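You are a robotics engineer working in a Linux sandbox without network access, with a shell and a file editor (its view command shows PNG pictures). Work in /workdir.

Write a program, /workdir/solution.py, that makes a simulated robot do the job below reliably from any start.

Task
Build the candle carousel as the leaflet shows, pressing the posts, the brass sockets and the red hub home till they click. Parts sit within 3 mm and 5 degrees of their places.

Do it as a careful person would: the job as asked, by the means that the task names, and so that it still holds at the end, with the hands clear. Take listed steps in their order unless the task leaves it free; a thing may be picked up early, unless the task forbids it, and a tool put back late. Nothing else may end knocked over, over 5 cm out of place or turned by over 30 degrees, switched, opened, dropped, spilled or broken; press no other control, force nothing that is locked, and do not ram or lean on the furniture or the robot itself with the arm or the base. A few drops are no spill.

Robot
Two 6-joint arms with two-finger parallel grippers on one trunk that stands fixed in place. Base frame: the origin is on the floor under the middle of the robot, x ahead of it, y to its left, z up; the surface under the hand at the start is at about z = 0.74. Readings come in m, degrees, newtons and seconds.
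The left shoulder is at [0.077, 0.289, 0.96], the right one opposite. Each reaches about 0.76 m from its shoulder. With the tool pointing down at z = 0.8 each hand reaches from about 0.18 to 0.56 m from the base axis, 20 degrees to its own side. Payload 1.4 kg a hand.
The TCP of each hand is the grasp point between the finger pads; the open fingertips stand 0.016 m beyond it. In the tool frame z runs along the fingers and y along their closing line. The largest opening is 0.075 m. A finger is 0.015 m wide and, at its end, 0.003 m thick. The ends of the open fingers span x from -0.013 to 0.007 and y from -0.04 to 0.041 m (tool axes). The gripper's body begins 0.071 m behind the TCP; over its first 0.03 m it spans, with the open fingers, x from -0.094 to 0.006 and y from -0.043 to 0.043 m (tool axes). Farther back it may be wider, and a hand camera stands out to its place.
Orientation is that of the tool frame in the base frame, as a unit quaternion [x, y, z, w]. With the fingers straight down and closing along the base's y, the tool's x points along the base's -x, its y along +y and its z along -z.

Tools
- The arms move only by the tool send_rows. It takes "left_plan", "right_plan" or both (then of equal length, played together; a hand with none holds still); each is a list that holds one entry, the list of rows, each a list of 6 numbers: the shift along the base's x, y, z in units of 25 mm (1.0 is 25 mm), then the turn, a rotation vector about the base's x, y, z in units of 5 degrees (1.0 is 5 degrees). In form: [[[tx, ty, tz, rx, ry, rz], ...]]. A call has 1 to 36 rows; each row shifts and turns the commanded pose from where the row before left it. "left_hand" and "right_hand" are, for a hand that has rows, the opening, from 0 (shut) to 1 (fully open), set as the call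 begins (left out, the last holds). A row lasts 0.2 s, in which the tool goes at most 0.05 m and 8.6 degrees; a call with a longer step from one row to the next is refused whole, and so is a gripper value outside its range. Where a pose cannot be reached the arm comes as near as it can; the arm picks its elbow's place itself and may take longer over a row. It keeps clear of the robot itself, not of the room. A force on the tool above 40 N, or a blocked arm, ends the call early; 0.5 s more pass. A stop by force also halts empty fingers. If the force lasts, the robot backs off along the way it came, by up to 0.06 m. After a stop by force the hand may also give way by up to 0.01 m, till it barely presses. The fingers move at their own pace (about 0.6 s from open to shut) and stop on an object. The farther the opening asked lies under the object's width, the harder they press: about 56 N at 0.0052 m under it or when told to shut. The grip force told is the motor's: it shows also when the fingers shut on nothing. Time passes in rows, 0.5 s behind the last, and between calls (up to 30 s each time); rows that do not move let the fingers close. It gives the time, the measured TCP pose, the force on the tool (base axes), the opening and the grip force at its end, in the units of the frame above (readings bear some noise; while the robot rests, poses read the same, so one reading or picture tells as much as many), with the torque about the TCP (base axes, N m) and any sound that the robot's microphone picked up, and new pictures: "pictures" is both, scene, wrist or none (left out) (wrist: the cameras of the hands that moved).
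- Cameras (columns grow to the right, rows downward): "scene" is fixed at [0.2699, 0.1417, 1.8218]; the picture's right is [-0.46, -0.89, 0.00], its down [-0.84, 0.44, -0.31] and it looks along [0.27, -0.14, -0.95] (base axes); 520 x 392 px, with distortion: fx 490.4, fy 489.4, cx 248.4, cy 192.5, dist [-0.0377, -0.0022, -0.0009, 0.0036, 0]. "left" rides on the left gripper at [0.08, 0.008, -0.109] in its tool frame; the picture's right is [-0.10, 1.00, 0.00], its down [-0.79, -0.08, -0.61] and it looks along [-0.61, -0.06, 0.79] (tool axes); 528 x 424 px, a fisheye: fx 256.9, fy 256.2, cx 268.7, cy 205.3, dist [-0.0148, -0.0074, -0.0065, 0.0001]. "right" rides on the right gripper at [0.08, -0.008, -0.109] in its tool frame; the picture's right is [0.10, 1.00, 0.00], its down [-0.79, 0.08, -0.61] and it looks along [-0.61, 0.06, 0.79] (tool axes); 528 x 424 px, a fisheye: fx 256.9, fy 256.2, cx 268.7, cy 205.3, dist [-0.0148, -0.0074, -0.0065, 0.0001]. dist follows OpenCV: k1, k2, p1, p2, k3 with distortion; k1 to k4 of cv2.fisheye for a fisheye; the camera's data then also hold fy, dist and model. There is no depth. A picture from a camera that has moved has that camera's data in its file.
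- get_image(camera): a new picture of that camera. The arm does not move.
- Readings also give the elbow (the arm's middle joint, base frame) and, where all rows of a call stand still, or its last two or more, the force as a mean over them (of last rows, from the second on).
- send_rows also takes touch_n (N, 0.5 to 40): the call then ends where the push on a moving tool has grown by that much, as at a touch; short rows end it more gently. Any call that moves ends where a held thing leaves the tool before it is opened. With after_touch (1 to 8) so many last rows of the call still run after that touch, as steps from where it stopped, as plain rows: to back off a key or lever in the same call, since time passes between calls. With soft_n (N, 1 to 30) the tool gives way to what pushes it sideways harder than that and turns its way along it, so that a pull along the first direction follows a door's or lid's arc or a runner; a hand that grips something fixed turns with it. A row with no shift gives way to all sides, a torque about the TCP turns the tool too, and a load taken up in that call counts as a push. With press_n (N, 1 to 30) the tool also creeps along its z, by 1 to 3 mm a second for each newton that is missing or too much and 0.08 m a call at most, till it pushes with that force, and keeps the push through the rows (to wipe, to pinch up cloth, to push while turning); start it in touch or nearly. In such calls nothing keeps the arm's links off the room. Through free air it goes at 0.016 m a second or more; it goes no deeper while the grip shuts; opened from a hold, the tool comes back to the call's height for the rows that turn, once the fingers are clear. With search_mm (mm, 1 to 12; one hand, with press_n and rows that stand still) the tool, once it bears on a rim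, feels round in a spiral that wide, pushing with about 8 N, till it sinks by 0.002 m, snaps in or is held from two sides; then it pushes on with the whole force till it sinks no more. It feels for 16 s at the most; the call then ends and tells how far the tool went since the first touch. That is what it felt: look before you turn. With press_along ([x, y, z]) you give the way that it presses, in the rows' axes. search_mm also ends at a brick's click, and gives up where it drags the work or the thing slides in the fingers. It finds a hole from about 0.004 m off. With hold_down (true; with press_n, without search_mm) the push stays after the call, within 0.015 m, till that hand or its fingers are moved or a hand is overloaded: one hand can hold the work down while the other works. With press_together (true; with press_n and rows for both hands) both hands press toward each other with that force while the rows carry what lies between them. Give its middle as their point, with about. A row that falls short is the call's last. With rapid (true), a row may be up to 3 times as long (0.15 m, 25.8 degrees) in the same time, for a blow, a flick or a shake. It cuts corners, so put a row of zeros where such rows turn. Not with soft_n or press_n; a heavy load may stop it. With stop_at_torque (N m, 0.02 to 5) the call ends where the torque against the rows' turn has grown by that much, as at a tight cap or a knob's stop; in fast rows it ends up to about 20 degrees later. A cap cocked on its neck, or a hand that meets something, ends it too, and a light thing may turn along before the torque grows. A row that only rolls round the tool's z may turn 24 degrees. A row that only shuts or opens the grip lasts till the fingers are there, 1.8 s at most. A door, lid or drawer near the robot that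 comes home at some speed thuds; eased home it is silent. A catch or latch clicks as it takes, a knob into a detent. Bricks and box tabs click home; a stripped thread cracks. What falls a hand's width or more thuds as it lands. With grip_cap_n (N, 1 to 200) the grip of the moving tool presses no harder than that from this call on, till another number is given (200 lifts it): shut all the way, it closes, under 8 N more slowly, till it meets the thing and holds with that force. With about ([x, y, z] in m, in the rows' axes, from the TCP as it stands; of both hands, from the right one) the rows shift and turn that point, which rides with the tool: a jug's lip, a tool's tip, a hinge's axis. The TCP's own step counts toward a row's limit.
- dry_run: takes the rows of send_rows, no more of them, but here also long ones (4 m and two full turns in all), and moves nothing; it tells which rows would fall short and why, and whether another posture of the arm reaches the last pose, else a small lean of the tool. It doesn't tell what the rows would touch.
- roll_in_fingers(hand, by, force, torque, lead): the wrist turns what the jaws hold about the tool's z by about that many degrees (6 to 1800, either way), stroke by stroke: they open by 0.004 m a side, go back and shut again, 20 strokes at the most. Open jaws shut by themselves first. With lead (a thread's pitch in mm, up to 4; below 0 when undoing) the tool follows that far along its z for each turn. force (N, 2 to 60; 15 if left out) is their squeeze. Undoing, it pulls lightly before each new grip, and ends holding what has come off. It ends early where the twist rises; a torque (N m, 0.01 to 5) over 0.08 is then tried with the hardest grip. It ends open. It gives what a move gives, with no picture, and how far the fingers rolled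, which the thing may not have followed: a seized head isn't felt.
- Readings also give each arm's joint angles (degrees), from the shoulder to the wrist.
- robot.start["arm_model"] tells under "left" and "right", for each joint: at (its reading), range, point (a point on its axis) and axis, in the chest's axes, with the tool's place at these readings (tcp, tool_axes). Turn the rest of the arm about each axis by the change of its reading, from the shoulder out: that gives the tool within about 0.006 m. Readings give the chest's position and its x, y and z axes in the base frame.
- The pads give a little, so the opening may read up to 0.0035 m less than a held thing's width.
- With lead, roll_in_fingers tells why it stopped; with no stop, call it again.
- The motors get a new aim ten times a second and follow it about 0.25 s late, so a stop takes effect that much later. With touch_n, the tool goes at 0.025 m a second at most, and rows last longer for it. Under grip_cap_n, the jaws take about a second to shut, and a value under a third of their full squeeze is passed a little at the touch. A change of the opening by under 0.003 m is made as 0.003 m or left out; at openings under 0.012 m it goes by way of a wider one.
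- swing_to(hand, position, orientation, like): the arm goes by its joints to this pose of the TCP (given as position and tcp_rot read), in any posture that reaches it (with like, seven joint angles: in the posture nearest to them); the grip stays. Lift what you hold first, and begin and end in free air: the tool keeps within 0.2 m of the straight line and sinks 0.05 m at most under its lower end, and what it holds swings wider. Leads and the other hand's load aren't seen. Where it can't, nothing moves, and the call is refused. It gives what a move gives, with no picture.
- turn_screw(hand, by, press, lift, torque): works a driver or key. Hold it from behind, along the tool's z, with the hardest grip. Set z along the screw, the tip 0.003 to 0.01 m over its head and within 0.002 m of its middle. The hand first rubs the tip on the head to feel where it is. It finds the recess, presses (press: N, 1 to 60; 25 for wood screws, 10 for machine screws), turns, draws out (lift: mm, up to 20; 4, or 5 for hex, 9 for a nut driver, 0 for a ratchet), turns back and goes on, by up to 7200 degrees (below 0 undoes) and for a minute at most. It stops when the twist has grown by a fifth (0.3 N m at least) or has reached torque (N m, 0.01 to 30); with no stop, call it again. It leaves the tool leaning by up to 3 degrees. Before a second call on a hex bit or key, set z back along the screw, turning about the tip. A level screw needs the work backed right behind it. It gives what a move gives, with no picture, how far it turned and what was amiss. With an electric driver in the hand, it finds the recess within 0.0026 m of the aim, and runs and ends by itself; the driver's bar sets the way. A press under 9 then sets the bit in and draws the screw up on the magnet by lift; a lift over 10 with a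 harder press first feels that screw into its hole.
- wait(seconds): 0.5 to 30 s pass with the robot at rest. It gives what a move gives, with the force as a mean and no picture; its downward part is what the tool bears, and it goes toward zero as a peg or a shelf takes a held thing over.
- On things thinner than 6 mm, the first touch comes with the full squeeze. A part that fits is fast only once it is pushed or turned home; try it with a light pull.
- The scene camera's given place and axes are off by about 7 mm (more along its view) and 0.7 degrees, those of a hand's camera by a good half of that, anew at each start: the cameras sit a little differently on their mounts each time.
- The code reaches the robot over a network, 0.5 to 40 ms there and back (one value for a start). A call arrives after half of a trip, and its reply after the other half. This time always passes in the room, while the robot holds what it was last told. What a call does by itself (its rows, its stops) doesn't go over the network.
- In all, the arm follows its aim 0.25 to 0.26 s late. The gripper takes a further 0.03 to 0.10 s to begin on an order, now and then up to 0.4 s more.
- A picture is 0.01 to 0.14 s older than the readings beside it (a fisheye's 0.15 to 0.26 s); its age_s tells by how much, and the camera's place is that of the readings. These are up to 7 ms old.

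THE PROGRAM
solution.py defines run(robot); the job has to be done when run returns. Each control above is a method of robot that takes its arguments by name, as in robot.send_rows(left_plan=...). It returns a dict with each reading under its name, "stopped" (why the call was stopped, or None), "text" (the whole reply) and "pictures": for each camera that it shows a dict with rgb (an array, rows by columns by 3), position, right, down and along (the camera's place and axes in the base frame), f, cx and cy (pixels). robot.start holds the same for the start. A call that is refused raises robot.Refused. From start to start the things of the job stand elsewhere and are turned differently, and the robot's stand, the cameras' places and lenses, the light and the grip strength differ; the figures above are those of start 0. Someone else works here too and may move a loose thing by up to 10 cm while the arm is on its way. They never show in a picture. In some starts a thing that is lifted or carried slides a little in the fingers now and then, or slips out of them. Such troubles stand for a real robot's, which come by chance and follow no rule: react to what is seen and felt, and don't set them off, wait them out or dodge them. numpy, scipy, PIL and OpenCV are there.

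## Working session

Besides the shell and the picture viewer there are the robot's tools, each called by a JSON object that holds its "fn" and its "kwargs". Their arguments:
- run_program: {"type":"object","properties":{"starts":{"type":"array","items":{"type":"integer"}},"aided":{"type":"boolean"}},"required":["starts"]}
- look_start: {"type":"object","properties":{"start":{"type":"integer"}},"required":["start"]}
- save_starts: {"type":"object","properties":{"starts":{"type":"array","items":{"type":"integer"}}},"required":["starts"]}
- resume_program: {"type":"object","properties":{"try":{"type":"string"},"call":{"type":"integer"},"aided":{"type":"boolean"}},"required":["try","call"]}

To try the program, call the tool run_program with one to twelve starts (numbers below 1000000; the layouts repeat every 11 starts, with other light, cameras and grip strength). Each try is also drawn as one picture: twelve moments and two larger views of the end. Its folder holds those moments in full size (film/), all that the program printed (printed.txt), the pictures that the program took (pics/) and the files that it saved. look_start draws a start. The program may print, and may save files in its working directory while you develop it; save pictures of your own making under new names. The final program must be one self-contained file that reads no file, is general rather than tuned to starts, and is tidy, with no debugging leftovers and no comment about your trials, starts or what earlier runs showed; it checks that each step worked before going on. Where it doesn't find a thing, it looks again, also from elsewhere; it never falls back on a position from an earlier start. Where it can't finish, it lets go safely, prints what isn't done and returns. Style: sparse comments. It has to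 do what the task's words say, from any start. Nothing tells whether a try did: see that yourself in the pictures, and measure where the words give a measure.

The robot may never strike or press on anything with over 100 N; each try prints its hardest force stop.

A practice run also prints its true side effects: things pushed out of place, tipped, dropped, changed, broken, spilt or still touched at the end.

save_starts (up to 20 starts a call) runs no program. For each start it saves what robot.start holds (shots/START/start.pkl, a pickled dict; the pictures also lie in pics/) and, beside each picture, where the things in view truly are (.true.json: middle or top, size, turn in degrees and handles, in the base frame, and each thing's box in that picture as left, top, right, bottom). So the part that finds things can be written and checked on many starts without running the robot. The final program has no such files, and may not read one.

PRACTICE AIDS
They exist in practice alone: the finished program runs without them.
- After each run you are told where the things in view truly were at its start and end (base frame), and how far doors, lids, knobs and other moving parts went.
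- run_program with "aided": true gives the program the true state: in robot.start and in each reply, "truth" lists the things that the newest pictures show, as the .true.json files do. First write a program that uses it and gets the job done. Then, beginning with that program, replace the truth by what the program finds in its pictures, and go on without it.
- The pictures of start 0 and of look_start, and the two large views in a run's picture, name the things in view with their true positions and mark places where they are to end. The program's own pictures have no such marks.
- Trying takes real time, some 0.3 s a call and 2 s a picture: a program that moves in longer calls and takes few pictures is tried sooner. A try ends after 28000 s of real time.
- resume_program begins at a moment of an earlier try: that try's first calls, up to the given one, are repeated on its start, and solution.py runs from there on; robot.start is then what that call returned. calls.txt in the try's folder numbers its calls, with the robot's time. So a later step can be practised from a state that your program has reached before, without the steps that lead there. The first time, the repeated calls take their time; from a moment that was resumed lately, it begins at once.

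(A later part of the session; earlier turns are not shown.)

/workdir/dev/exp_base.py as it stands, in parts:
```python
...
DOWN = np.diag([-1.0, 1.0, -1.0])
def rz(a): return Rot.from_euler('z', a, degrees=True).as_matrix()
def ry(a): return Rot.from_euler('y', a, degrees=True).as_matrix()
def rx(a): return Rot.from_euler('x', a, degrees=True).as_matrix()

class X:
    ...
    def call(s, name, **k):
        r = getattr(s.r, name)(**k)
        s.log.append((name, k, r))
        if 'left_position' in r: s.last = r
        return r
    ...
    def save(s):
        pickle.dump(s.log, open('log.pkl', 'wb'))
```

View /workdir/view/a.png

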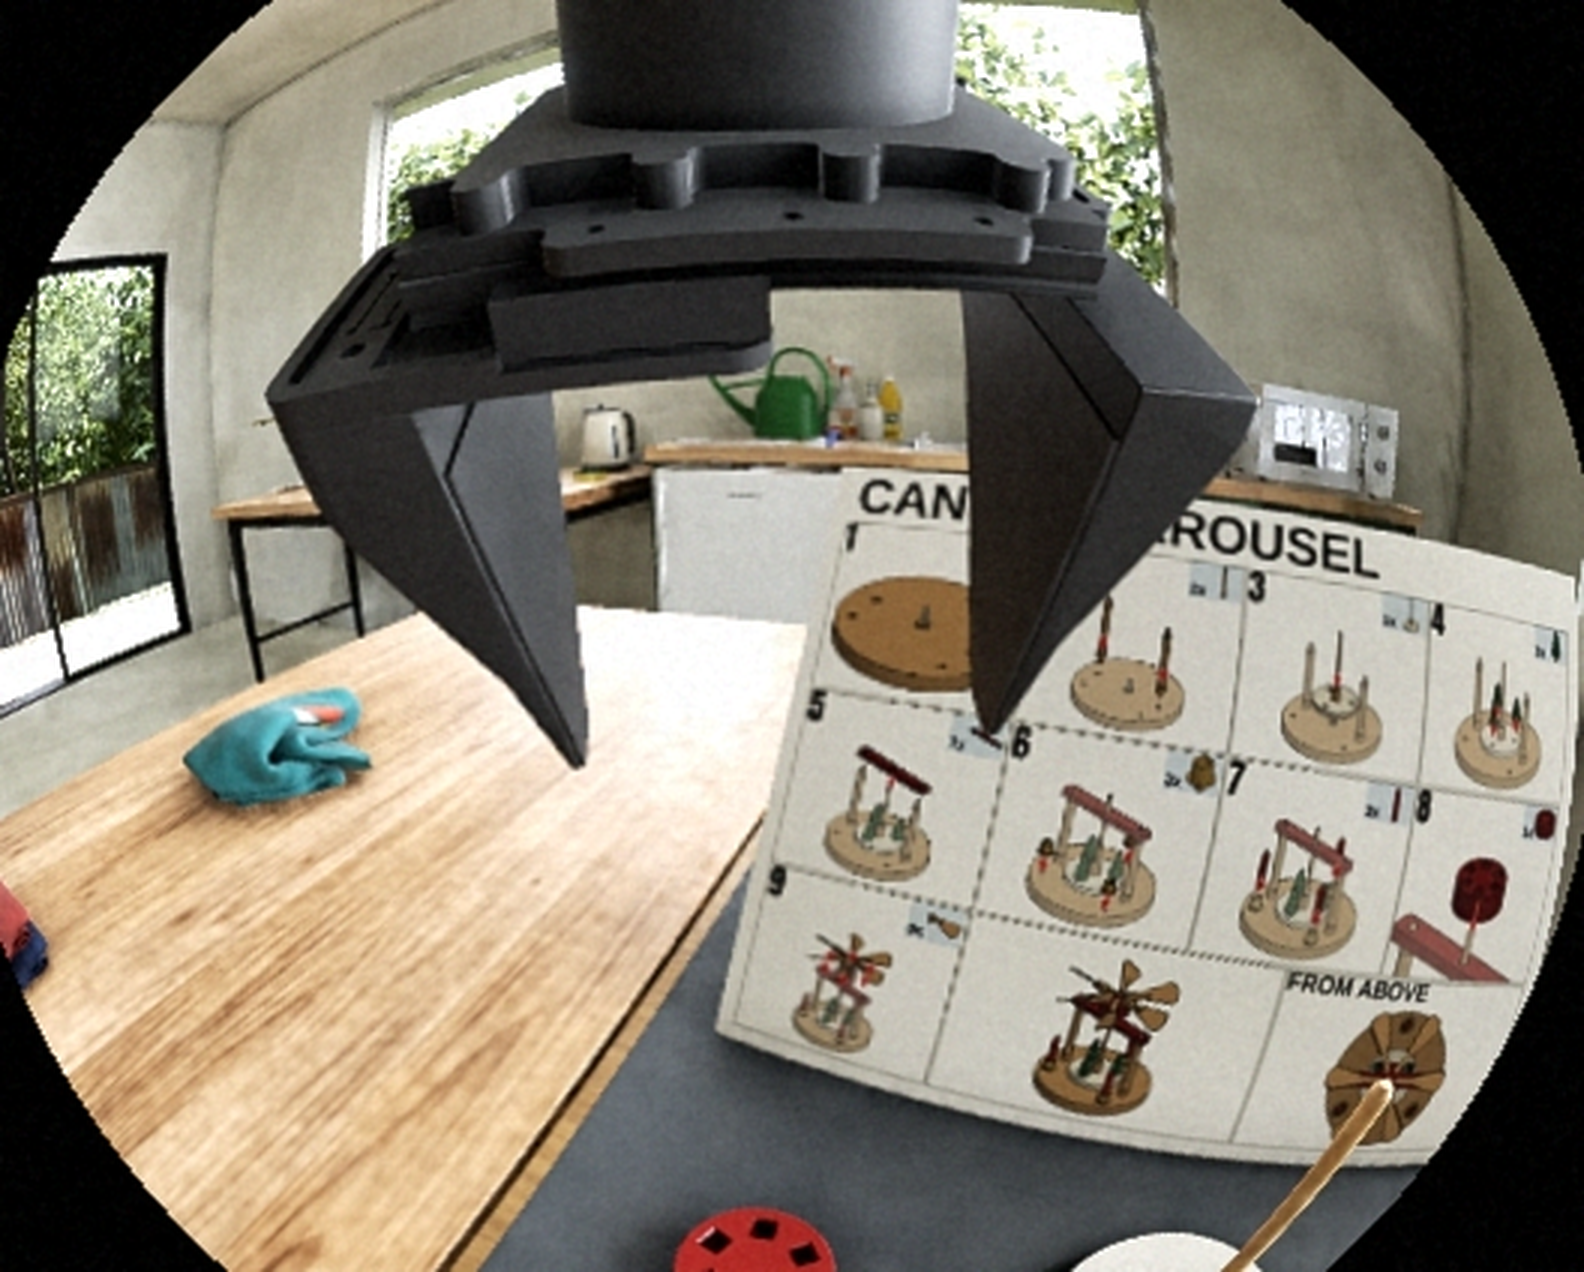

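View /workdir/view/b.png

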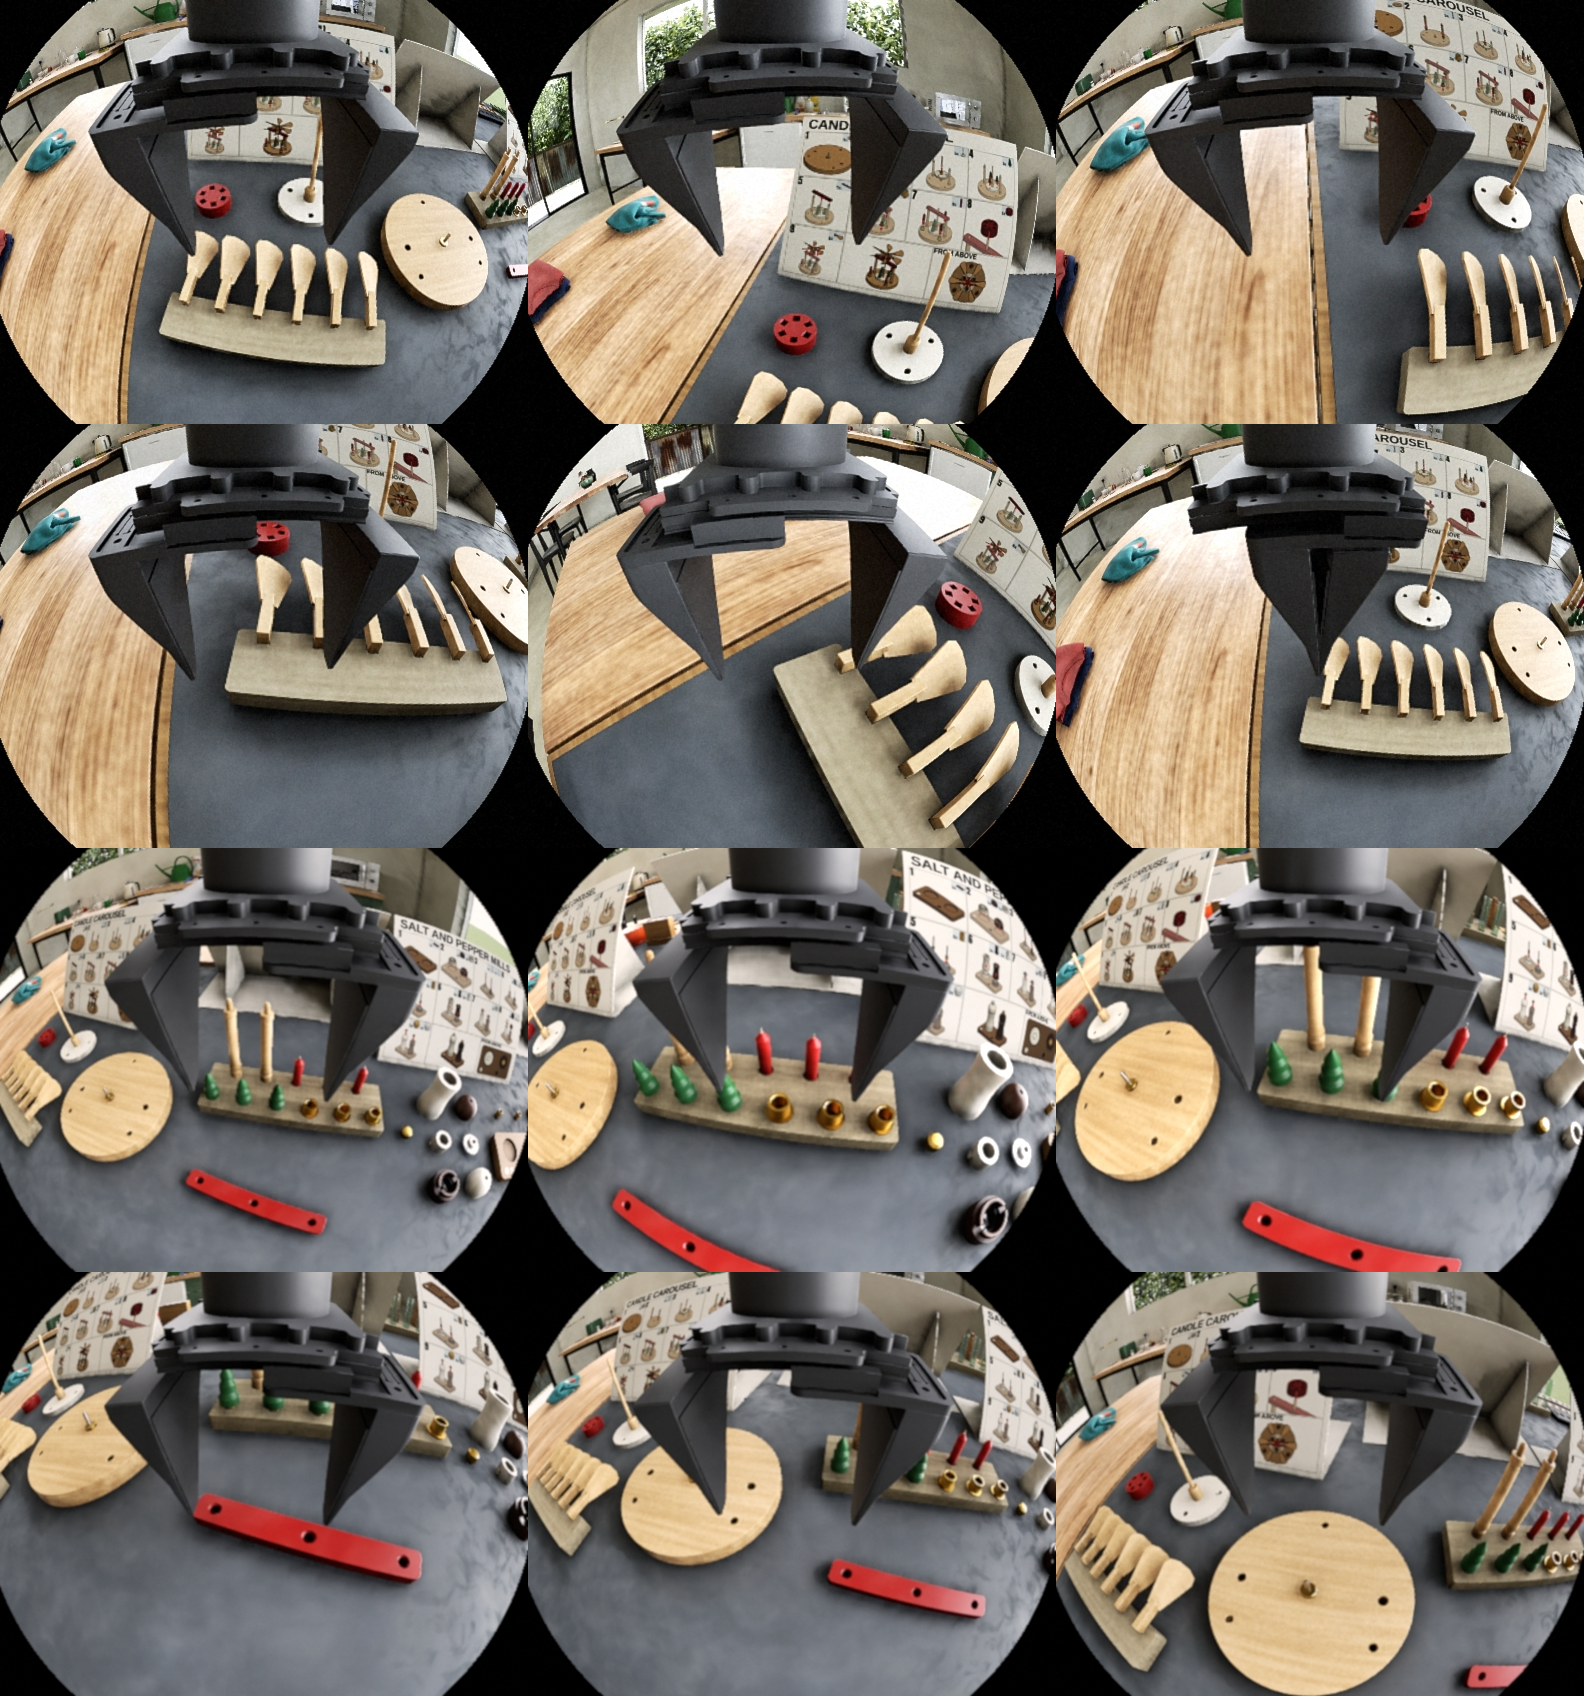

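```bash
cd /workdir; python3 -c "
from PIL import Image
import os
print(Image.open('runs/003_start0/film.png').size, [(f,Image.open('runs/003_start0/film/'+f).size) for f in sorted(os.listdir('runs/003_start0/film'))][-4:])
"
cat > dev/kin.py <<'EOF'
import numpy as np
from scipy.spatial.transform import Rotation as Rot
J = [0, 1, 3, 4, 5, 6]
def rot(w):
    t = np.linalg.norm(w)
    if t < 1e-12: return np.eye(3)
    k = np.array([[0,-w[2],w[1]],[w[2],0,-w[0]],[-w[1],w[0],0]])/t
    return np.eye(3)+np.sin(t)*k+(1-np.cos(t))*k@k
def rvec(R): return Rot.from_matrix(R).as_rotvec()
class Kin:
    def __init__(s, start, h):
        m = start['arm_model'][h]; c = np.array(start['chest position'])
        s.at = np.radians(np.array(m['at'])[J]); s.lim = np.radians(np.array(m['range'])[J])
        s.pt = np.array(m['point'])[J] + c; s.ax = np.array(m['axis'])[J]; s.ax /= np.linalg.norm(s.ax,axis=1)[:,None]
        s.p = np.array(m['tcp']) + c; s.R = Rot.from_matrix(np.array(m['tool_axes']).T).as_matrix()
    def fk(s, q, jac=False):
        R = np.eye(3); t = np.zeros(3); A=[];P=[]
        for i in range(6):
            A.append(R@s.ax[i]); P.append(R@s.pt[i]+t)
            Ri = rot(s.ax[i]*(q[i]-s.at[i])); t = t + R@(s.pt[i]-Ri@s.pt[i]); R = R@Ri
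        p = R@s.p+t
        if jac:
            A=np.array(A);P=np.array(P)
            return p, R@s.R, np.vstack([np.cross(A,p-P).T, A.T]), P
        return p, R@s.R
    def ik(s, p, R, q):
        q=np.array(q,float)
        for _ in range(60):
            a,B,Jm,_=s.fk(q,True); e=np.r_[p-a, rvec(R@B.T)]
            if np.abs(e).max()<1e-7: return q,True
            d=np.linalg.solve(Jm.T@Jm+1e-6*np.eye(6),Jm.T@e); q+=d*min(1,0.3/np.abs(d).max())
        return q,False
EOF
python3 -c "
import sys; sys.path.insert(0,'dev')
from kin import *
import pickle
np.set_printoptions(precision=4,suppress=True,linewidth=150)
L=pickle.load(open('runs/003_start0/log.pkl','rb'))
for h in ('left','right'):
    K=Kin(L[0][2],h)
    p,R,Jm,P=K.fk(np.radians([0,0,90,90,90,0]),True); print(h,p,R,P,Jm[3:].T,sep='\n')
    for n,k,r in L:
        if h+'_plan' in k and n=='send_rows':
            q=np.radians(np.array(r[h+'_joint angles'])[J]); p,R=K.fk(q)
            q2,ok=K.ik(np.array(r[h+'_position']),Rot.from_quat(r[h+'_tcp_rot']).as_matrix(),q)
            print((p-r[h+'_position'])*1000, np.degrees(rvec(R@Rot.from_quat(r[h+'_tcp_rot']).as_matrix().T)), np.degrees(q2-q).round(2))
"
```

```text
(1280, 1000) [('08_27s.png', (640, 400)), ('09_33s.png', (640, 400)), ('10_33s.png', (640, 400)), ('11_33s.png', (640, 400))]
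left
[0.2811 0.3001 1.0438]
[[-1.      0.0001  0.    ]
 [ 0.0001  1.     -0.0001]
 [-0.     -0.0001 -1.    ]]
[[0.0601 0.3001 0.9192]
 [0.0801 0.3001 0.9601]
 [0.0801 0.3001 1.224 ]
 [0.3251 0.3001 1.2841]
 [0.3646 0.3001 1.2101]
 [0.3252 0.3    1.1748]]
[[ 0.      0.     -1.    ]
 [ 0.      1.      0.    ]
 [ 0.      1.      0.    ]
 [ 0.      1.      0.    ]
 [ 1.     -0.0001  0.    ]
 [ 0.      0.0001  1.    ]]
[ 0.2642 -0.4217  0.1553] [-0.1132 -0.0646 -0.005 ] [-0.01  0.    0.04  0.03  0.1  -0.01]
[ 0.1625 -0.368   0.1538] [-0.1137 -0.0653  0.0241] [-0.    0.03  0.    0.05  0.1  -0.03]
[ 0.1625 -0.368   0.1538] [-0.1137 -0.0653  0.0241] [-0.    0.03  0.    0.05  0.1  -0.03]
[-0.0341  0.0852 -0.47  ] [ 0.018   0.2254 -0.0003] [ 0.01 -0.23  0.28 -0.28 -0.01  0.01]
[ 0.0728 -0.0698 -0.2169] [-0.0711  0.0066 -0.1641] [ 0.03  0.12 -0.3   0.19  0.15  0.14]
[-0.1447  0.304  -0.3397] [-0.0382  0.1459  0.0535] [ 0.04 -1.05  2.07 -1.17  0.03 -0.03]
[ 0.3321  0.2101 -0.1423] [-0.0976  0.0234  0.0085] [ 0.05 -0.19  0.32 -0.17  0.09  0.03]
[-0.2088 -0.1677 -0.0002] [-0.0363  0.0916 -0.0147] [-0.01 -0.04  0.04 -0.1   0.03  0.  ]
[ 0.3627 -0.0828 -0.1056] [ 0.0102 -0.0133  0.0169] [-0.03 -0.06  0.07  0.   -0.01 -0.04]
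[ 0.277  -0.0929 -0.0192] [ 0.077  -0.0203  0.04  ] [-0.05 -0.03  0.05  0.02 -0.07 -0.09]
[ 0.1377 -0.008   0.5086] [-0.0016  0.0602  0.012 ] [-0.04 -0.07  0.19 -0.17 -0.04 -0.05]
right
[ 0.2811 -0.2999  1.0438]
[[-1.      0.0001  0.    ]
 [ 0.0001  1.      0.0001]
 [-0.      0.0001 -1.    ]]
[[ 0.0601 -0.2999  0.9192]
 [ 0.0801 -0.2999  0.9601]
 [ 0.0801 -0.2999  1.2241]
 [ 0.3251 -0.2999  1.2841]
 [ 0.3647 -0.2999  1.2101]
 [ 0.3251 -0.2999  1.1748]]
[[ 0.      0.      1.    ]
 [ 0.0001  1.      0.    ]
 [ 0.0001  1.     -0.    ]
 [ 0.0001  1.     -0.    ]
 [-1.      0.     -0.    ]
 [-0.      0.0001 -1.    ]]
[-0.5756  0.1354  0.1857] [-0.0678  0.0806 -0.0412] [-0.04  0.06 -0.06 -0.08 -0.08 -0.08]
[-0.1782  0.0877 -0.486 ] [ 0.0729  0.0551 -0.0182] [ 0.02 -0.03 -0.06  0.02  0.06 -0.  ]
[ 0.1213  0.4539 -0.0954] [ 0.027  -0.0508  0.0464] [-0.05  0.02 -0.05  0.08  0.02 -0.  ]
[0.1659 0.1147 0.2694] [-0.0156 -0.0366 -0.0461] [-0.02  0.03  0.03 -0.02 -0.01 -0.07]
[0.1009 0.2502 0.43  ] [-0.0158  0.0491 -0.0405] [-0.03 -0.06  0.17 -0.17 -0.   -0.07]
[-0.3617  0.1255 -0.0776] [-0.0209  0.0174  0.0911] [-0.04  0.11 -0.24  0.1  -0.01  0.05]
[0.1796 0.648  0.2518] [ 0.0069 -0.0172 -0.026 ] [-0.06 -0.12  0.28 -0.14 -0.   -0.08]
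[-0.2159  0.0437  0.4904] [0.0302 0.0599 0.0063] [ 0.   -0.07  0.24 -0.21  0.06  0.01]
```

View /workdir/runs/003_start0/film.png

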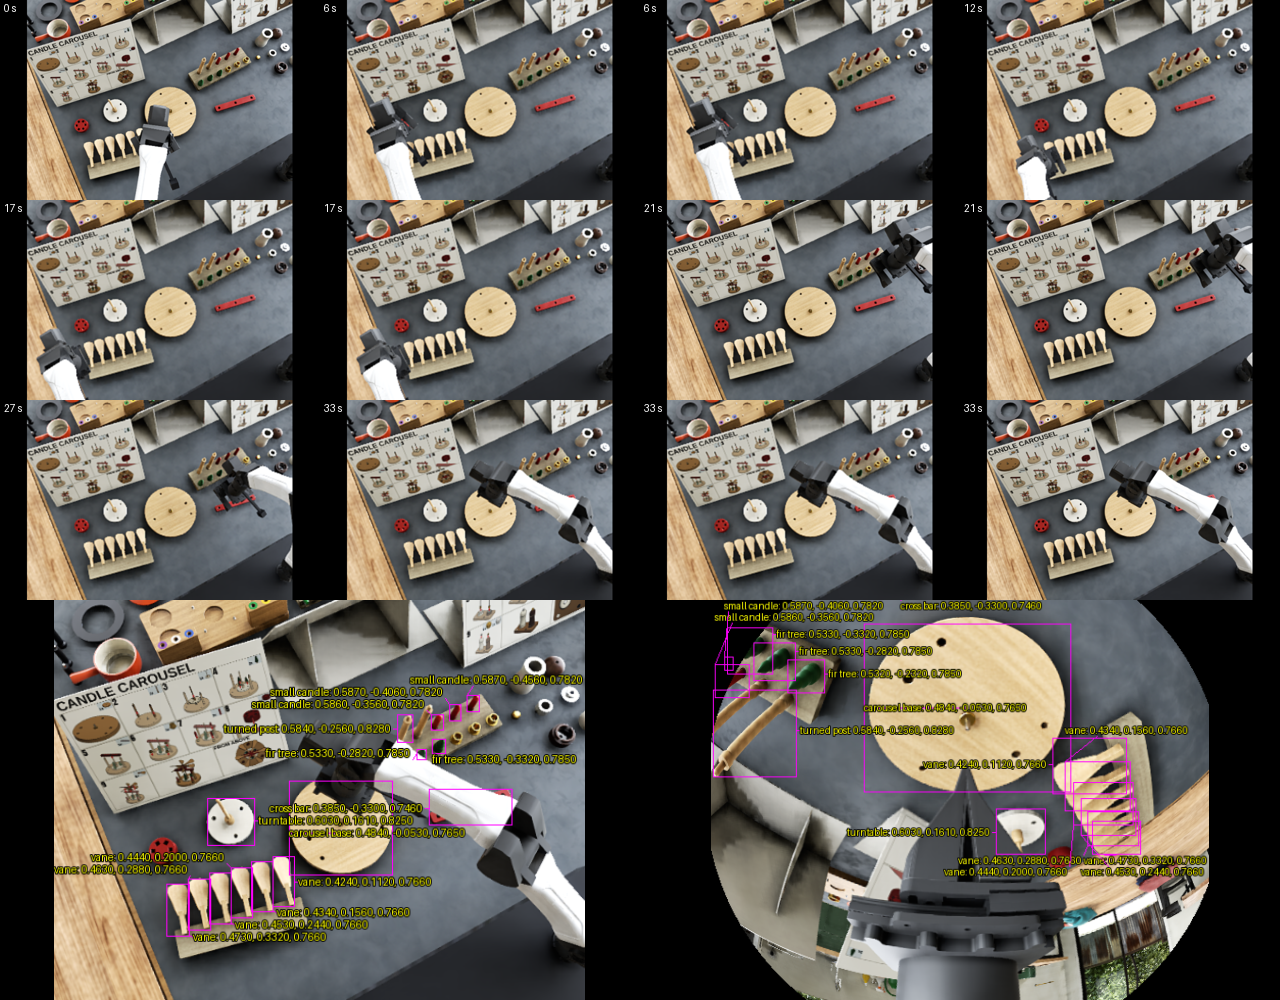

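```bash
cd /workdir; cat > dev/exp2.py <<'EOF'
def tool(p, h, pitch, yaw=0, roll=0):
    az = np.degrees(np.arctan2(p[1] - (0.3 if h == 'left' else -0.3), p[0] - 0.06))
    return rz(az + yaw) @ ry(-pitch) @ rx(roll) @ DOWN
QN = np.radians([0, 30, 80, 50, 90, 0])
def reach(K, p, R):
    q, ok = K.ik(np.array(p), R, QN)
    return ok and np.all(q > K.lim[:, 0] + 0.1) and np.all(q < K.lim[:, 1] - 0.1) and q[2] > 0.35
def run(robot):
    x = X(robot); rng = np.random.default_rng(1)
    K = {h: Kin(robot.start, h) for h in ('left', 'right')}
    def jm(h, qs, **k):
        rows = []; p0, R0 = x.cmd[h]
        for q in qs:
            p, R = K[h].fk(q)
            rows.append(list((p - p0) / 0.025) + list(np.degrees(rvec(R @ R0.T)) / 5)); p0, R0 = p, R
        x.cmd[h] = (p0, R0)
        r = x.call('send_rows', **{h + '_plan': [rows]}, **k); x.log[-1][1]['qc'] = qs[-1]
        return r
    def go(h, p, R, **k):
        r = x.go(h, p, R, **k); x.log[-1][1]['qc'] = K[h].ik(np.array(p), R, QN)[0]
    go('left', [0.28, 0.42, 0.98], DOWN)
    base = [t for t in robot.start['truth'] if t['name'] == 'carousel base'][0]['centre']
    for h in ('right', 'left'):
        sg = 1 if h == 'left' else -1
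        p = np.array([0.36, 0.12 * sg, 0.96]); go(h, p, tool(p, h, 25))
        n = 0
        while n < 22:
            p = np.array([base[0] + rng.uniform(-0.16, 0.0), base[1] + sg * rng.uniform(-0.03, 0.08), rng.uniform(0.84, 0.96)])
            R = tool(p, h, rng.uniform(0, 35), rng.uniform(-25, 25), rng.uniform(-10, 10))
            if not reach(K[h], p, R): continue
            n += 1
            go(h, p, R, pictures='wrist', still=3)
        p = np.array([base[0] - 0.04, base[1] + 0.02 * sg, 0.88]); R = tool(p, h, 25); go(h, p, R)
        q0 = K[h].ik(p, R, QN)[0]
        if h == 'right':
            for j in range(6):
                for a in [1, 2, 2.25, 2.5, 3, 2, 1, 0.5, 0, -0.5, -1, -2, -3, 0]:
                    q = q0.copy(); q[j] += np.radians(a)
                    jm(h, [q, q, q], **({'pictures': 'wrist'} if a in (3, -3) else {}))
        go(h, [0.28, 0.42 * sg, 0.98], DOWN)
    x.save()
EOF
cat dev/exp_base.py dev/kin.py dev/exp2.py > solution.py
```

```text
(no output)
```

{"fn": "run_program", "kwargs": {"starts": [0,13], "aided": true}}

```text
start 0: the program ran to its end; ended at 201 s after 135 calls; force stops 0; side effects: none; picture: runs/004_start0/film.png
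truly, at the start (base frame, m): carousel base middle [0.484, -0.053, 0.765], turned -90.0 degrees; turntable middle [0.603, 0.161, 0.825], turned -97.0 degrees; fir tree middle [0.532, -0.232, 0.785], turned 1.0 degrees; small candle middle [0.586, -0.356, 0.782], turned 1.0 degrees; fir tree middle [0.533, -0.282, 0.785], turned 1.0 degrees; small candle middle [0.587, -0.406, 0.782], turned 1.0 degrees; fir tree middle [0.533, -0.332, 0.785], turned 1.0 degrees; small candle middle [0.587, -0.456, 0.782], turned 1.0 degrees; cross bar middle [0.385, -0.33, 0.746], turned -100.0 degrees; vane middle [0.473, 0.332, 0.766], turned -12.0 degrees; vane middle [0.463, 0.288, 0.766], turned -12.0 degrees; vane middle [0.453, 0.244, 0.766], turned -12.0 degrees; vane middle [0.444, 0.2, 0.766], turned -12.0 degrees; vane middle [0.434, 0.156, 0.766], turned -12.0 degrees; vane middle [0.424, 0.112, 0.766], turned -12.0 degrees; turned post middle [0.584, -0.256, 0.828], turned 1.0 degrees
truly, at the end (base frame, m): carousel base middle [0.484, -0.053, 0.765], turned -90.0 degrees; turntable middle [0.603, 0.161, 0.825], turned -97.0 degrees; fir tree middle [0.532, -0.232, 0.785], turned 1.0 degrees; small candle middle [0.586, -0.356, 0.782], turned 1.0 degrees; fir tree middle [0.533, -0.282, 0.785], turned 1.0 degrees; small candle middle [0.587, -0.406, 0.782], turned 1.0 degrees; fir tree middle [0.533, -0.332, 0.785], turned 1.0 degrees; small candle middle [0.587, -0.456, 0.782], turned 1.0 degrees; cross bar middle [0.385, -0.33, 0.746], turned -100.0 degrees; vane middle [0.473, 0.332, 0.766], turned -12.0 degrees; vane middle [0.463, 0.288, 0.766], turned -12.0 degrees; vane middle [0.453, 0.244, 0.766], turned -12.0 degrees; vane middle [0.444, 0.2, 0.766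], turned -12.0 degrees; vane middle [0.434, 0.156, 0.766], turned -12.0 degrees; vane middle [0.424, 0.112, 0.766], turned -12.0 degrees; turned post middle [0.584, -0.256, 0.828], turned 1.0 degrees
-8.1] [1.57 0.9  0.98] F [2.8, -3.8, 1.7] None [46.4, 15.2, 0.0, 107.6, 32.0, 94.3, 3.1]
left cmd [ 0.3294 -0.0625  0.921 ] err [0.7 0.6 5. ] [-1.08 -0.91  0.96] F [-4.0, 5.0, -1.4] None [56.1, 28.8, 0.0, 81.3, 47.0, 94.4, -12.6]
left cmd [ 0.3487 -0.0269  0.8573] err [0.3 0.4 4.5] [ 0.55 -0.41  0.89] F [1.1, -1.7, 2.1] None [45.1, 29.1, 0.0, 96.2, 32.1, 77.7, -13.1]
left cmd [ 0.3314 -0.0638  0.863 ] err [-1.8 -1.3  4.6] [-1.38 -0.15 -0.95] F [-4.3, 7.6, -0.5] None [56.6, 34.8, 0.0, 85.1, 40.1, 98.5, 0.2]
left cmd [0.4767 0.0046 0.9206] err [ -7.5   8.  -11.1] [ 2.47  1.21 -0.29] F [-2.5, 2.0, -2.0] None [34.3, 35.2, 0.0, 76.5, 39.8, 92.1, 17.0]
left cmd [ 0.3429 -0.0434  0.8512] err [ 1.9 -1.   0.1] [ 0.78 -0.25  0.99] F [1.2, -2.1, 0.6] None [48.4, 34.9, 0.0, 88.5, 37.5, 81.4, -12.5]
left cmd [ 0.3701 -0.0723  0.9289] err [-2.  -2.9  5.9] [-1.01 -1.23 -1.16] F [-5.5, 5.7, -2.3] None [47.6, 35.5, 0.0, 69.5, 50.4, 81.5, 1.4]
left cmd [ 0.3927 -0.0076  0.8588] err [ 2.2 -1.7  5.6] [-0.41 -1.57  0.63] F [-3.3, 2.5, -0.3] None [40.5, 44.1, 0.0, 69.1, 56.8, 77.4, -25.7]
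left cmd [ 0.3586 -0.0374  0.8956] err [ 2.5  3.7 -7.7] [ 1.85  0.26 -0.36] F [4.6, -4.0, 0.5] None [43.5, 27.2, 0.0, 94.0, 32.5, 74.3, -13.6]
left cmd [ 0.4562 -0.0762  0.8512] err [-3.5  4.2  6.6] [-0.    0.31 -0.86] F [-5.5, 5.4, 0.0] None [43.6, 43.5, 0.0, 76.2, 26.8, 93.3, 10.1]
left cmd [ 0.3451 -0.0405  0.8807] err [ 6.5  0.5 -6.6] [ 0.7  -0.17  1.37] F [3.7, -3.8, -0.2] None [45.8, 26.0, 0.0, 99.6, 25.4, 78.6, -6.4]
left cmd [ 0.4251 -0.0152  0.8438] err [-3.7 -4.7  6.8] [-1.3  -0.55 -1.31] F [-5.1, 5.7, -1.0] None [45.5, 37.1, 0.0, 87.1, 29.8, 105.8, 16.4]
left cmd [ 0.4312 -0.0068  0.8596] err [ 1.2 -2.4  8.7] [-0.45 -1.59  0.75] F [-7.7, 6.8, -2.3] None [44.4, 62.1, 0.0, 36.4, 76.7, 99.6, -16.4]
left cmd [0.4273 0.0212 0.8819] err [ -2.8   1.9 -11.7] [2.03 1.58 1.01] F [6.0, -3.3, 0.2] None [33.5, 35.4, 0.0, 83.7, 41.7, 74.0, -23.0]
left cmd [ 0.3683 -0.0225  0.9069] err [ -5.1  -2.1 -13. ] [ 0.3   0.94 -1.25] F [-1.9, 2.0, -2.0] None [47.3, 34.3, 0.0, 78.9, 50.2, 89.8, -3.7]
left cmd [ 0.4233 -0.0555  0.8879] err [-5.1 -4.4  8.6] [-0.24  0.21 -1.51] F [1.6, -1.0, 0.8] None [46.4, 34.3, 0.0, 82.2, 30.8, 95.8, 7.0]
left cmd [ 0.444 -0.033  0.88 ] err [0.3 0.2 8.3] [-0.6  -1.47  1.16] F [-6.9, 6.0, -1.8] None [41.1, 40.5, 0.0, 71.9, 41.2, 91.0, 1.0]
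left cmd [0.28 0.42 0.98] err [-1.4 -3.7  0.2] [-0.34 -1.03  0.57] F [-3.8, -2.4, -2.9] None [-24.3, 2.6, 0.0, 101.7, 74.9, 89.4, -23.7]

start 13: the program ran to its end; ended at 198 s after 135 calls; force stops 0; side effects: none; picture: runs/004_start13/film.png
truly, at the start (base frame, m): carousel base middle [0.538, -0.04, 0.765], turned -89.0 degrees; turntable middle [0.623, 0.176, 0.825], turned -100.0 degrees; fir tree middle [0.526, -0.251, 0.785], turned 7.0 degrees; small candle middle [0.592, -0.369, 0.782], turned 7.0 degrees; fir tree middle [0.532, -0.301, 0.785], turned 7.0 degrees; small candle middle [0.598, -0.419, 0.782], turned 7.0 degrees; fir tree middle [0.538, -0.35, 0.785], turned 7.0 degrees; small candle middle [0.604, -0.468, 0.782], turned 7.0 degrees; cross bar middle [0.367, -0.28, 0.746], turned -116.0 degrees; vane middle [0.446, 0.362, 0.766], turned -6.0 degrees; vane middle [0.441, 0.318, 0.766], turned -6.0 degrees; vane middle [0.436, 0.273, 0.766], turned -6.0 degrees; vane middle [0.431, 0.228, 0.766], turned -6.0 degrees; vane middle [0.426, 0.183, 0.766], turned -6.0 degrees; vane middle [0.422, 0.139, 0.766], turned -6.0 degrees; turned post middle [0.58, -0.27, 0.828], turned 7.0 degrees
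truly, at the end (base frame, m): carousel base middle [0.538, -0.04, 0.765], turned -89.0 degrees; turntable middle [0.623, 0.176, 0.825], turned -100.0 degrees; fir tree middle [0.526, -0.251, 0.785], turned 7.0 degrees; small candle middle [0.592, -0.369, 0.782], turned 7.0 degrees; fir tree middle [0.532, -0.301, 0.785], turned 7.0 degrees; small candle middle [0.598, -0.419, 0.782], turned 7.0 degrees; fir tree middle [0.538, -0.35, 0.785], turned 7.0 degrees; small candle middle [0.604, -0.468, 0.782], turned 7.0 degrees; cross bar middle [0.367, -0.28, 0.746], turned -116.0 degrees; vane middle [0.446, 0.362, 0.766], turned -6.0 degrees; vane middle [0.441, 0.318, 0.766], turned -6.0 degrees; vane middle [0.436, 0.273, 0.766], turned -6.0 degrees; vane middle [0.431, 0.228, 0.766], turned -6.0 degrees; vane middle [0.426, 0.183, 0.766], turned -6.0 degrees; vane middle [0.422, 0.139, 0.766], turned -6.0 degrees; turned post middle [0.58, -0.27, 0.828], turned 7.0 degrees
-3.7  6.9] [-2.04 -0.8  -1.25] F [-3.9, 5.6, -0.7] None [50.3, 40.2, 0.0, 75.8, 43.1, 98.3, -0.3]
left cmd [0.5307 0.0176 0.9206] err [3.9 3.3 9.6] [ 0.46 -2.21 -0.25] F [-8.1, 4.7, -2.0] None [29.7, 44.2, 0.0, 58.2, 44.9, 92.1, 16.9]
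left cmd [ 0.3969 -0.0304  0.8512] err [ -0.2   7.  -13.5] [2.57 1.34 1.4 ] F [4.6, -5.1, 0.1] None [42.0, 42.4, 0.0, 78.7, 42.2, 81.6, -12.6]
left cmd [ 0.4241 -0.0593  0.9289] err [ 5.6 -2.9 13.3] [-1.67 -2.59 -0.96] F [-1.5, 1.1, 0.9] None [41.6, 43.2, 0.0, 55.3, 55.5, 81.6, 1.2]
left cmd [0.4467 0.0054 0.8588] err [2.6 0.3 5.7] [-0.2  -1.8   0.83] F [-7.6, 5.8, -1.9] None [35.1, 53.7, 0.0, 51.9, 64.3, 77.6, -25.5]
left cmd [ 0.4126 -0.0244  0.8956] err [ 3.1  6.4 -8.1] [2.14 0.66 0.01] F [4.6, -3.2, 1.3] None [37.7, 33.3, 0.0, 84.5, 35.9, 74.7, -13.2]
left cmd [ 0.5102 -0.0632  0.8512] err [0.8 4.  7.8] [-0.8  -0.61 -0.68] F [-5.8, 5.7, -0.7] None [38.7, 51.6, 0.0, 61.9, 31.9, 93.0, 9.9]
left cmd [ 0.3991 -0.0275  0.8807] err [  0.8   6.7 -11.9] [1.95 1.4  1.93] F [5.3, -4.3, -0.2] None [40.0, 31.7, 0.0, 91.6, 29.4, 79.0, -5.7]
left cmd [ 0.4791 -0.0022  0.8438] err [-0.2 -2.9  9. ] [-1.52 -0.76 -1.43] F [-7.2, 6.0, -1.6] None [39.7, 44.6, 0.0, 73.8, 35.2, 105.3, 15.7]
left cmd [0.4813 0.0342 0.8819] err [ -0.7   1.7 -11.9] [1.   0.28 1.08] F [-2.6, 0.3, -2.4] None [28.7, 43.0, 0.0, 71.2, 44.7, 74.0, -22.8]
left cmd [ 0.4223 -0.0095  0.9069] err [ -3.3  -1.3 -16.2] [ 0.24  1.27 -1.36] F [-0.7, 0.3, -2.9] None [41.1, 42.3, 0.0, 66.4, 54.8, 89.4, -4.2]
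left cmd [ 0.4773 -0.0425  0.8879] err [-5.  -1.3  1.1] [ 0.32  0.8  -1.62] F [3.0, -2.8, 1.1] None [41.0, 42.4, 0.0, 70.3, 35.5, 95.5, 6.5]
left cmd [ 0.3884 -0.0643  0.8654] err [8.3 3.5 6.9] [-0.26 -2.54 -0.28] F [-5.4, 6.2, -2.3] None [43.2, 56.8, 0.0, 44.9, 68.5, 83.7, 19.0]
left cmd [ 0.4215 -0.0066  0.9367] err [ -0.6  -5.3 -17.1] [-0.23  1.72  0.55] F [3.3, -2.7, -0.8] None [42.9, 54.5, 0.0, 37.8, 78.6, 93.9, -7.5]
left cmd [ 0.4974 -0.0561  0.9368] err [-6.7  5.1  5.2] [1.45 0.61 0.96] F [-5.8, 3.6, -0.8] None [39.0, 56.5, 0.0, 31.2, 64.8, 85.7, -13.8]
left cmd [ 0.4095 -0.0432  0.8993] err [ -3.5   2.4 -15.1] [ 1.65  2.41 -0.92] F [8.0, -6.7, 1.7] None [44.6, 46.8, 0.0, 59.9, 57.9, 89.7, -1.7]
left cmd [ 0.498 -0.02   0.88 ] err [-7.6  4.9  7. ] [ 0.74  0.76 -1.02] F [-6.8, 6.3, -0.6] None [36.2, 50.6, 0.0, 53.9, 51.5, 89.7, -1.0]
left cmd [0.28 0.42 0.98] err [ 1.8 -2.4 -6.5] [-0.92  0.23  0.8 ] F [-0.3, -1.6, -2.9] None [-24.4, 4.5, 0.0, 101.4, 74.6, 89.2, -23.6]
```

```bash
ls /workdir/runs
```

```text
002_start6
003_start0
004_start0
004_start13
```

```bash
cd /workdir; cat > dev/an1.py <<'EOF'
import sys; sys.path.insert(0,'dev')
from kin import *
import pickle
np.set_printoptions(precision=2,suppress=True,linewidth=170)
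import matplotlib
EOF
python3 dev/an1.py 2>&1 | tail -1; pip list 2>/dev/null | head -30; cat > dev/an1.py <<'EOF'
import sys; sys.path.insert(0,'dev')
from kin import *
import pickle
np.set_printoptions(precision=2,suppress=True,linewidth=170)
L=pickle.load(open('runs/004_start0/log.pkl','rb'))
h='right';K=Kin(L[0][2],h); qp=None;n=0
for nm,k,r in L:
    if h+'_plan' in k and 'qc' in k:
        q=np.radians(np.array(r[h+'_joint angles'])[J]); p,R,Jm,P=K.fk(q,True)
        tau=Jm.T@np.r_[r[h+'_contact_force'],r[h+'_moment']]
        n+=1
        if qp is not None:
            if n<=24: print('dqc',np.degrees(k['qc']-qp).round(0),'err',np.degrees(q-k['qc']).round(1),'tau',tau)
            elif n<=24+84:
                j=(n-25)//14
                if (n-25)%14==0: print('\nj',j,end=': ')
                print('%.2f>%.1f(%.2f)'%(np.degrees(k['qc']-q0)[j],np.degrees(q-q0)[j],tau[j]),end=' ')
        if n==24: q0=k['qc']
        qp=k['qc']
EOF
python3 dev/an1.py
```

```text
ModuleNotFoundError: No module named 'matplotlib'
dqc [ -2.  10.  16. -33.   8.  10.] err [ 0.  -1.2 -0.5  1.6 -1.1 -0.9] tau [ 0.19 -0.94 -1.05 -0.36 -0.06 -0.05]
dqc [  3.   7. -19.  30.  -1.   9.] err [-0.3 -1.3  1.2 -1.6  0.2 -1. ] tau [-0.49  0.45  1.3   0.82  0.24 -0.15]
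dqc [  4.   6. -21.  20. -17. -22.] err [-0.2 -1.2  1.  -1.2  0.9  1.2] tau [-0.29  0.79  2.27  1.64  0.25  0.01]
dqc [-14.  17. -21.   2.   3.  16.] err [ 0.1 -1.3  0.8 -1.  -0.9 -1.1] tau [ 0.02  1.78  2.85  2.01  0.09 -0.19]
dqc [ 12. -21.  32. -26.  -6. -22.] err [-0.2  2.  -1.1  1.4  0.9  0.9] tau [-0.53 -0.93 -2.37 -1.58  0.21 -0.  ]
dqc [ 3.  4. -3. 24.  5. -1.] err [-0.4 -1.1  1.2 -1.3 -0.8  0.5] tau [ 0.09  0.65  2.13  1.49 -0.08  0.09]
dqc [ -4.   3. -15.  -4.   1.   7.] err [ 0.1 -1.3  1.   1.3 -1.2 -1.3] tau [ 0.53  0.92  2.2   1.72 -0.16 -0.02]
dqc [ -1. -29.  44. -25.   6.  15.] err [ 0.3  0.9 -0.8  1.2 -0.8 -0.9] tau [-0.13 -0.43 -1.5  -0.92  0.05 -0.07]
dqc [  8.  10. -16.   5. -10. -31.] err [-0.3 -0.9  1.  -1.3  0.8  0.9] tau [0.14 0.54 1.84 1.23 0.01 0.12]
dqc [ 2.  7. -4.  0.  7.  4.] err [-0.4 -0.7  0.8 -1.1 -1.2 -1. ] tau [-0.15  1.12  2.34  1.4   0.05 -0.03]
dqc [ -4. -17.  18.  -7.  14.  32.] err [ 0.5  1.4 -1.   1.5 -0.8 -1.1] tau [ 0.43 -0.34 -1.51 -1.01 -0.19 -0.02]
dqc [-11.  37. -51.  36.  -8. -28.] err [ 0.3 -1.   1.2 -1.5  1.   0.8] tau [-0.53  0.81  2.18  1.77  0.18  0.12]
dqc [  9. -31.  54. -38.  -6.   4.] err [-0.3  2.  -0.9  0.9  0.8 -1.2] tau [-0.14 -0.15 -1.43 -1.04  0.18 -0.17]
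dqc [ -7.  34. -63.  42.   8.   7.] err [-0.1 -1.2  0.6 -1.2 -1.2 -1.6] tau [-0.31  1.23  2.36  1.88  0.02 -0.07]
dqc [  6.  -2.  14. -16.  -7.  -8.] err [-0.3 -0.3 -1.1  1.7  0.8  0.7] tau [ 0.26 -0.57 -0.27  0.1  -0.05  0.07]
dqc [ -7. -12.  10.   5.   5.  11.] err [ 0.1  1.7 -1.2 -1.5 -0.9 -1.3] tau [ 0.1  -0.92 -2.32 -1.8  -0.05 -0.08]
dqc [ 13.  -1.  14. -11.  -3.   5.] err [-0.   1.9 -1.   1.3  0.8 -1. ] tau [-0.25 -0.72 -2.2  -1.51  0.15  0.  ]
dqc [-20.   3. -16.  -1. -12. -16.] err [-0.1 -0.7  1.   0.8  0.7  0.7] tau [-0.01  0.63  1.37  1.03  0.06  0.15]
dqc [13.  8.  6. -2. 24. 25.] err [-0.5 -1.1 -0.  -0.  -1.3 -1.6] tau [-0.03 -0.22  0.54  0.66  0.02 -0.12]
dqc [ -2. -20.  26. -18.  -4. -15.] err [ 0.2  1.8 -1.5  1.8  0.7  0.6] tau [ 0.3  -0.82 -1.88 -1.09 -0.1   0.11]
dqc [ -3.  15. -21.   3.  -3.  15.] err [ 0.1 -1.   0.8 -0.9  0.7 -1.1] tau [ 0.15  0.6   1.7   1.17  0.   -0.09]
dqc [  5. -19.  30. -10. -14. -15.] err [-0.4  1.9 -1.   1.2  1.1  0.6] tau [-0.47 -0.08 -1.29 -0.9   0.24  0.02]
dqc [ -4.  16. -27.  16.   9.  -1.] err [-0.2 -1.   0.8 -1.3 -1.3  0.4] tau [ 0.38  0.69  2.03  1.38 -0.21  0.08]

j 0: 1.00>0.4(0.01) 2.00>1.5(-0.13) 2.25>1.7(-0.24) 2.50>1.8(-0.06) 3.00>2.3(-0.29) 2.00>2.0(-0.17) 1.00>1.1(-0.18) 0.50>0.7(0.16) 0.00>0.1(0.27) -0.50>-0.2(-0.11) -1.00>-0.8(0.22) -2.00>-1.9(0.45) -3.00>-2.8(0.47) 0.00>-0.1(-0.05) 
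j 1: 1.00>0.1(0.46) 2.00>1.1(0.69) 2.25>1.1(0.01) 2.50>1.5(0.44) 3.00>1.8(-0.10) 2.00>1.8(0.86) 1.00>1.8(1.09) 0.50>1.8(1.12) 0.00>1.7(0.23) -0.50>1.7(0.60) -1.00>1.5(0.98) -2.00>-0.1(1.21) -3.00>-1.0(0.56) 0.00>-0.9(-0.40) 
j 2: 1.00>0.0(-0.25) 2.00>1.0(-0.80) 2.25>1.1(-0.65) 2.50>1.1(-0.11) 3.00>1.9(-0.96) 2.00>1.8(1.88) 1.00>1.3(1.87) 0.50>1.2(1.77) 0.00>1.1(1.97) -0.50>-0.1(1.24) -1.00>-0.2(2.31) -2.00>-1.2(1.93) -3.00>-2.3(1.95) 0.00>-1.5(-0.97) 
j 3: 1.00>-0.1(-0.25) 2.00>0.8(0.08) 2.25>0.8(-0.65) 2.50>1.7(0.22) 3.00>1.7(-0.54) 2.00>1.7(-0.21) 1.00>1.7(0.07) 0.50>1.7(0.07) 0.00>1.6(-0.16) -0.50>0.9(-0.36) -1.00>0.6(-0.55) -2.00>-0.5(-0.40) -3.00>-1.4(-0.05) 0.00>-1.2(0.31) 
j 4: 1.00>-0.1(-0.04) 2.00>1.0(-0.09) 2.25>1.0(0.04) 2.50>1.6(0.06) 3.00>2.1(-0.09) 2.00>1.9(0.13) 1.00>1.6(0.18) 0.50>1.3(-0.01) 0.00>1.0(0.02) -0.50>0.5(0.06) -1.00>-0.0(0.19) -2.00>-1.0(-0.07) -3.00>-1.9(0.15) 0.00>-0.8(0.08) 
j 5: 1.00>0.3(-0.05) 2.00>0.8(-0.05) 2.25>1.2(-0.08) 2.50>1.6(-0.12) 3.00>2.0(-0.04) 2.00>1.9(0.01) 1.00>1.9(0.07) 0.50>1.4(-0.00) 0.00>0.9(0.02) -0.50>0.4(0.05) -1.00>0.0(0.08) -2.00>-1.2(0.04) -3.00>-2.2(0.07) 0.00>-1.2(-0.07) 
```

```bash
cd /workdir; cat > dev/vw.py <<'EOF'
import pickle, numpy as np, cv2
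from PIL import Image
def load(run): return pickle.load(open(f'/workdir/runs/{run}/log.pkl','rb'))
def pics(L, cam=None):
    return [(i,c,p) for i,(n,k,r) in enumerate(L) for c,p in r.get('pictures',{}).items() if cam in (None,c)]
def sheet(ims, name='a', cols=3, scale=1, labels=None, flip=False):
    ims=[np.ascontiguousarray(i[::-1,::-1] if flip else i) for i in ims]
    ims=[cv2.resize(i,None,fx=scale,fy=scale,interpolation=cv2.INTER_CUBIC if scale>=1 else cv2.INTER_AREA) for i in ims]
    h=max(i.shape[0] for i in ims); w=max(i.shape[1] for i in ims); cols=min(cols,len(ims))
    W=np.zeros((h*((len(ims)+cols-1)//cols),w*cols,3),np.uint8)
    for j,i in enumerate(ims):
        if i.ndim==2: i=np.dstack([i]*3)
        i=np.ascontiguousarray(i.astype(np.uint8))
        if labels is not None: cv2.putText(i,str(labels[j]),(3,14),0,0.5,(255,255,0),1)
        W[h*(j//cols):h*(j//cols)+i.shape[0],w*(j%cols):w*(j%cols)+i.shape[1]]=i
    Image.fromarray(W).save(f'/workdir/view/{name}.png')
EOF
python3 -c "
import sys; sys.path.insert(0,'dev')
from vw import *
L=load('004_start0'); P=pics(L,'left'); M=load('004_start13'); Q=pics(M,'left'); S=pics(M,'right')
sheet([P[3][2]['rgb'],P[9][2]['rgb'],Q[5][2]['rgb'],S[7][2]['rgb']],cols=2,scale=1.5,flip=True)
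"
```

```text
(no output)
```

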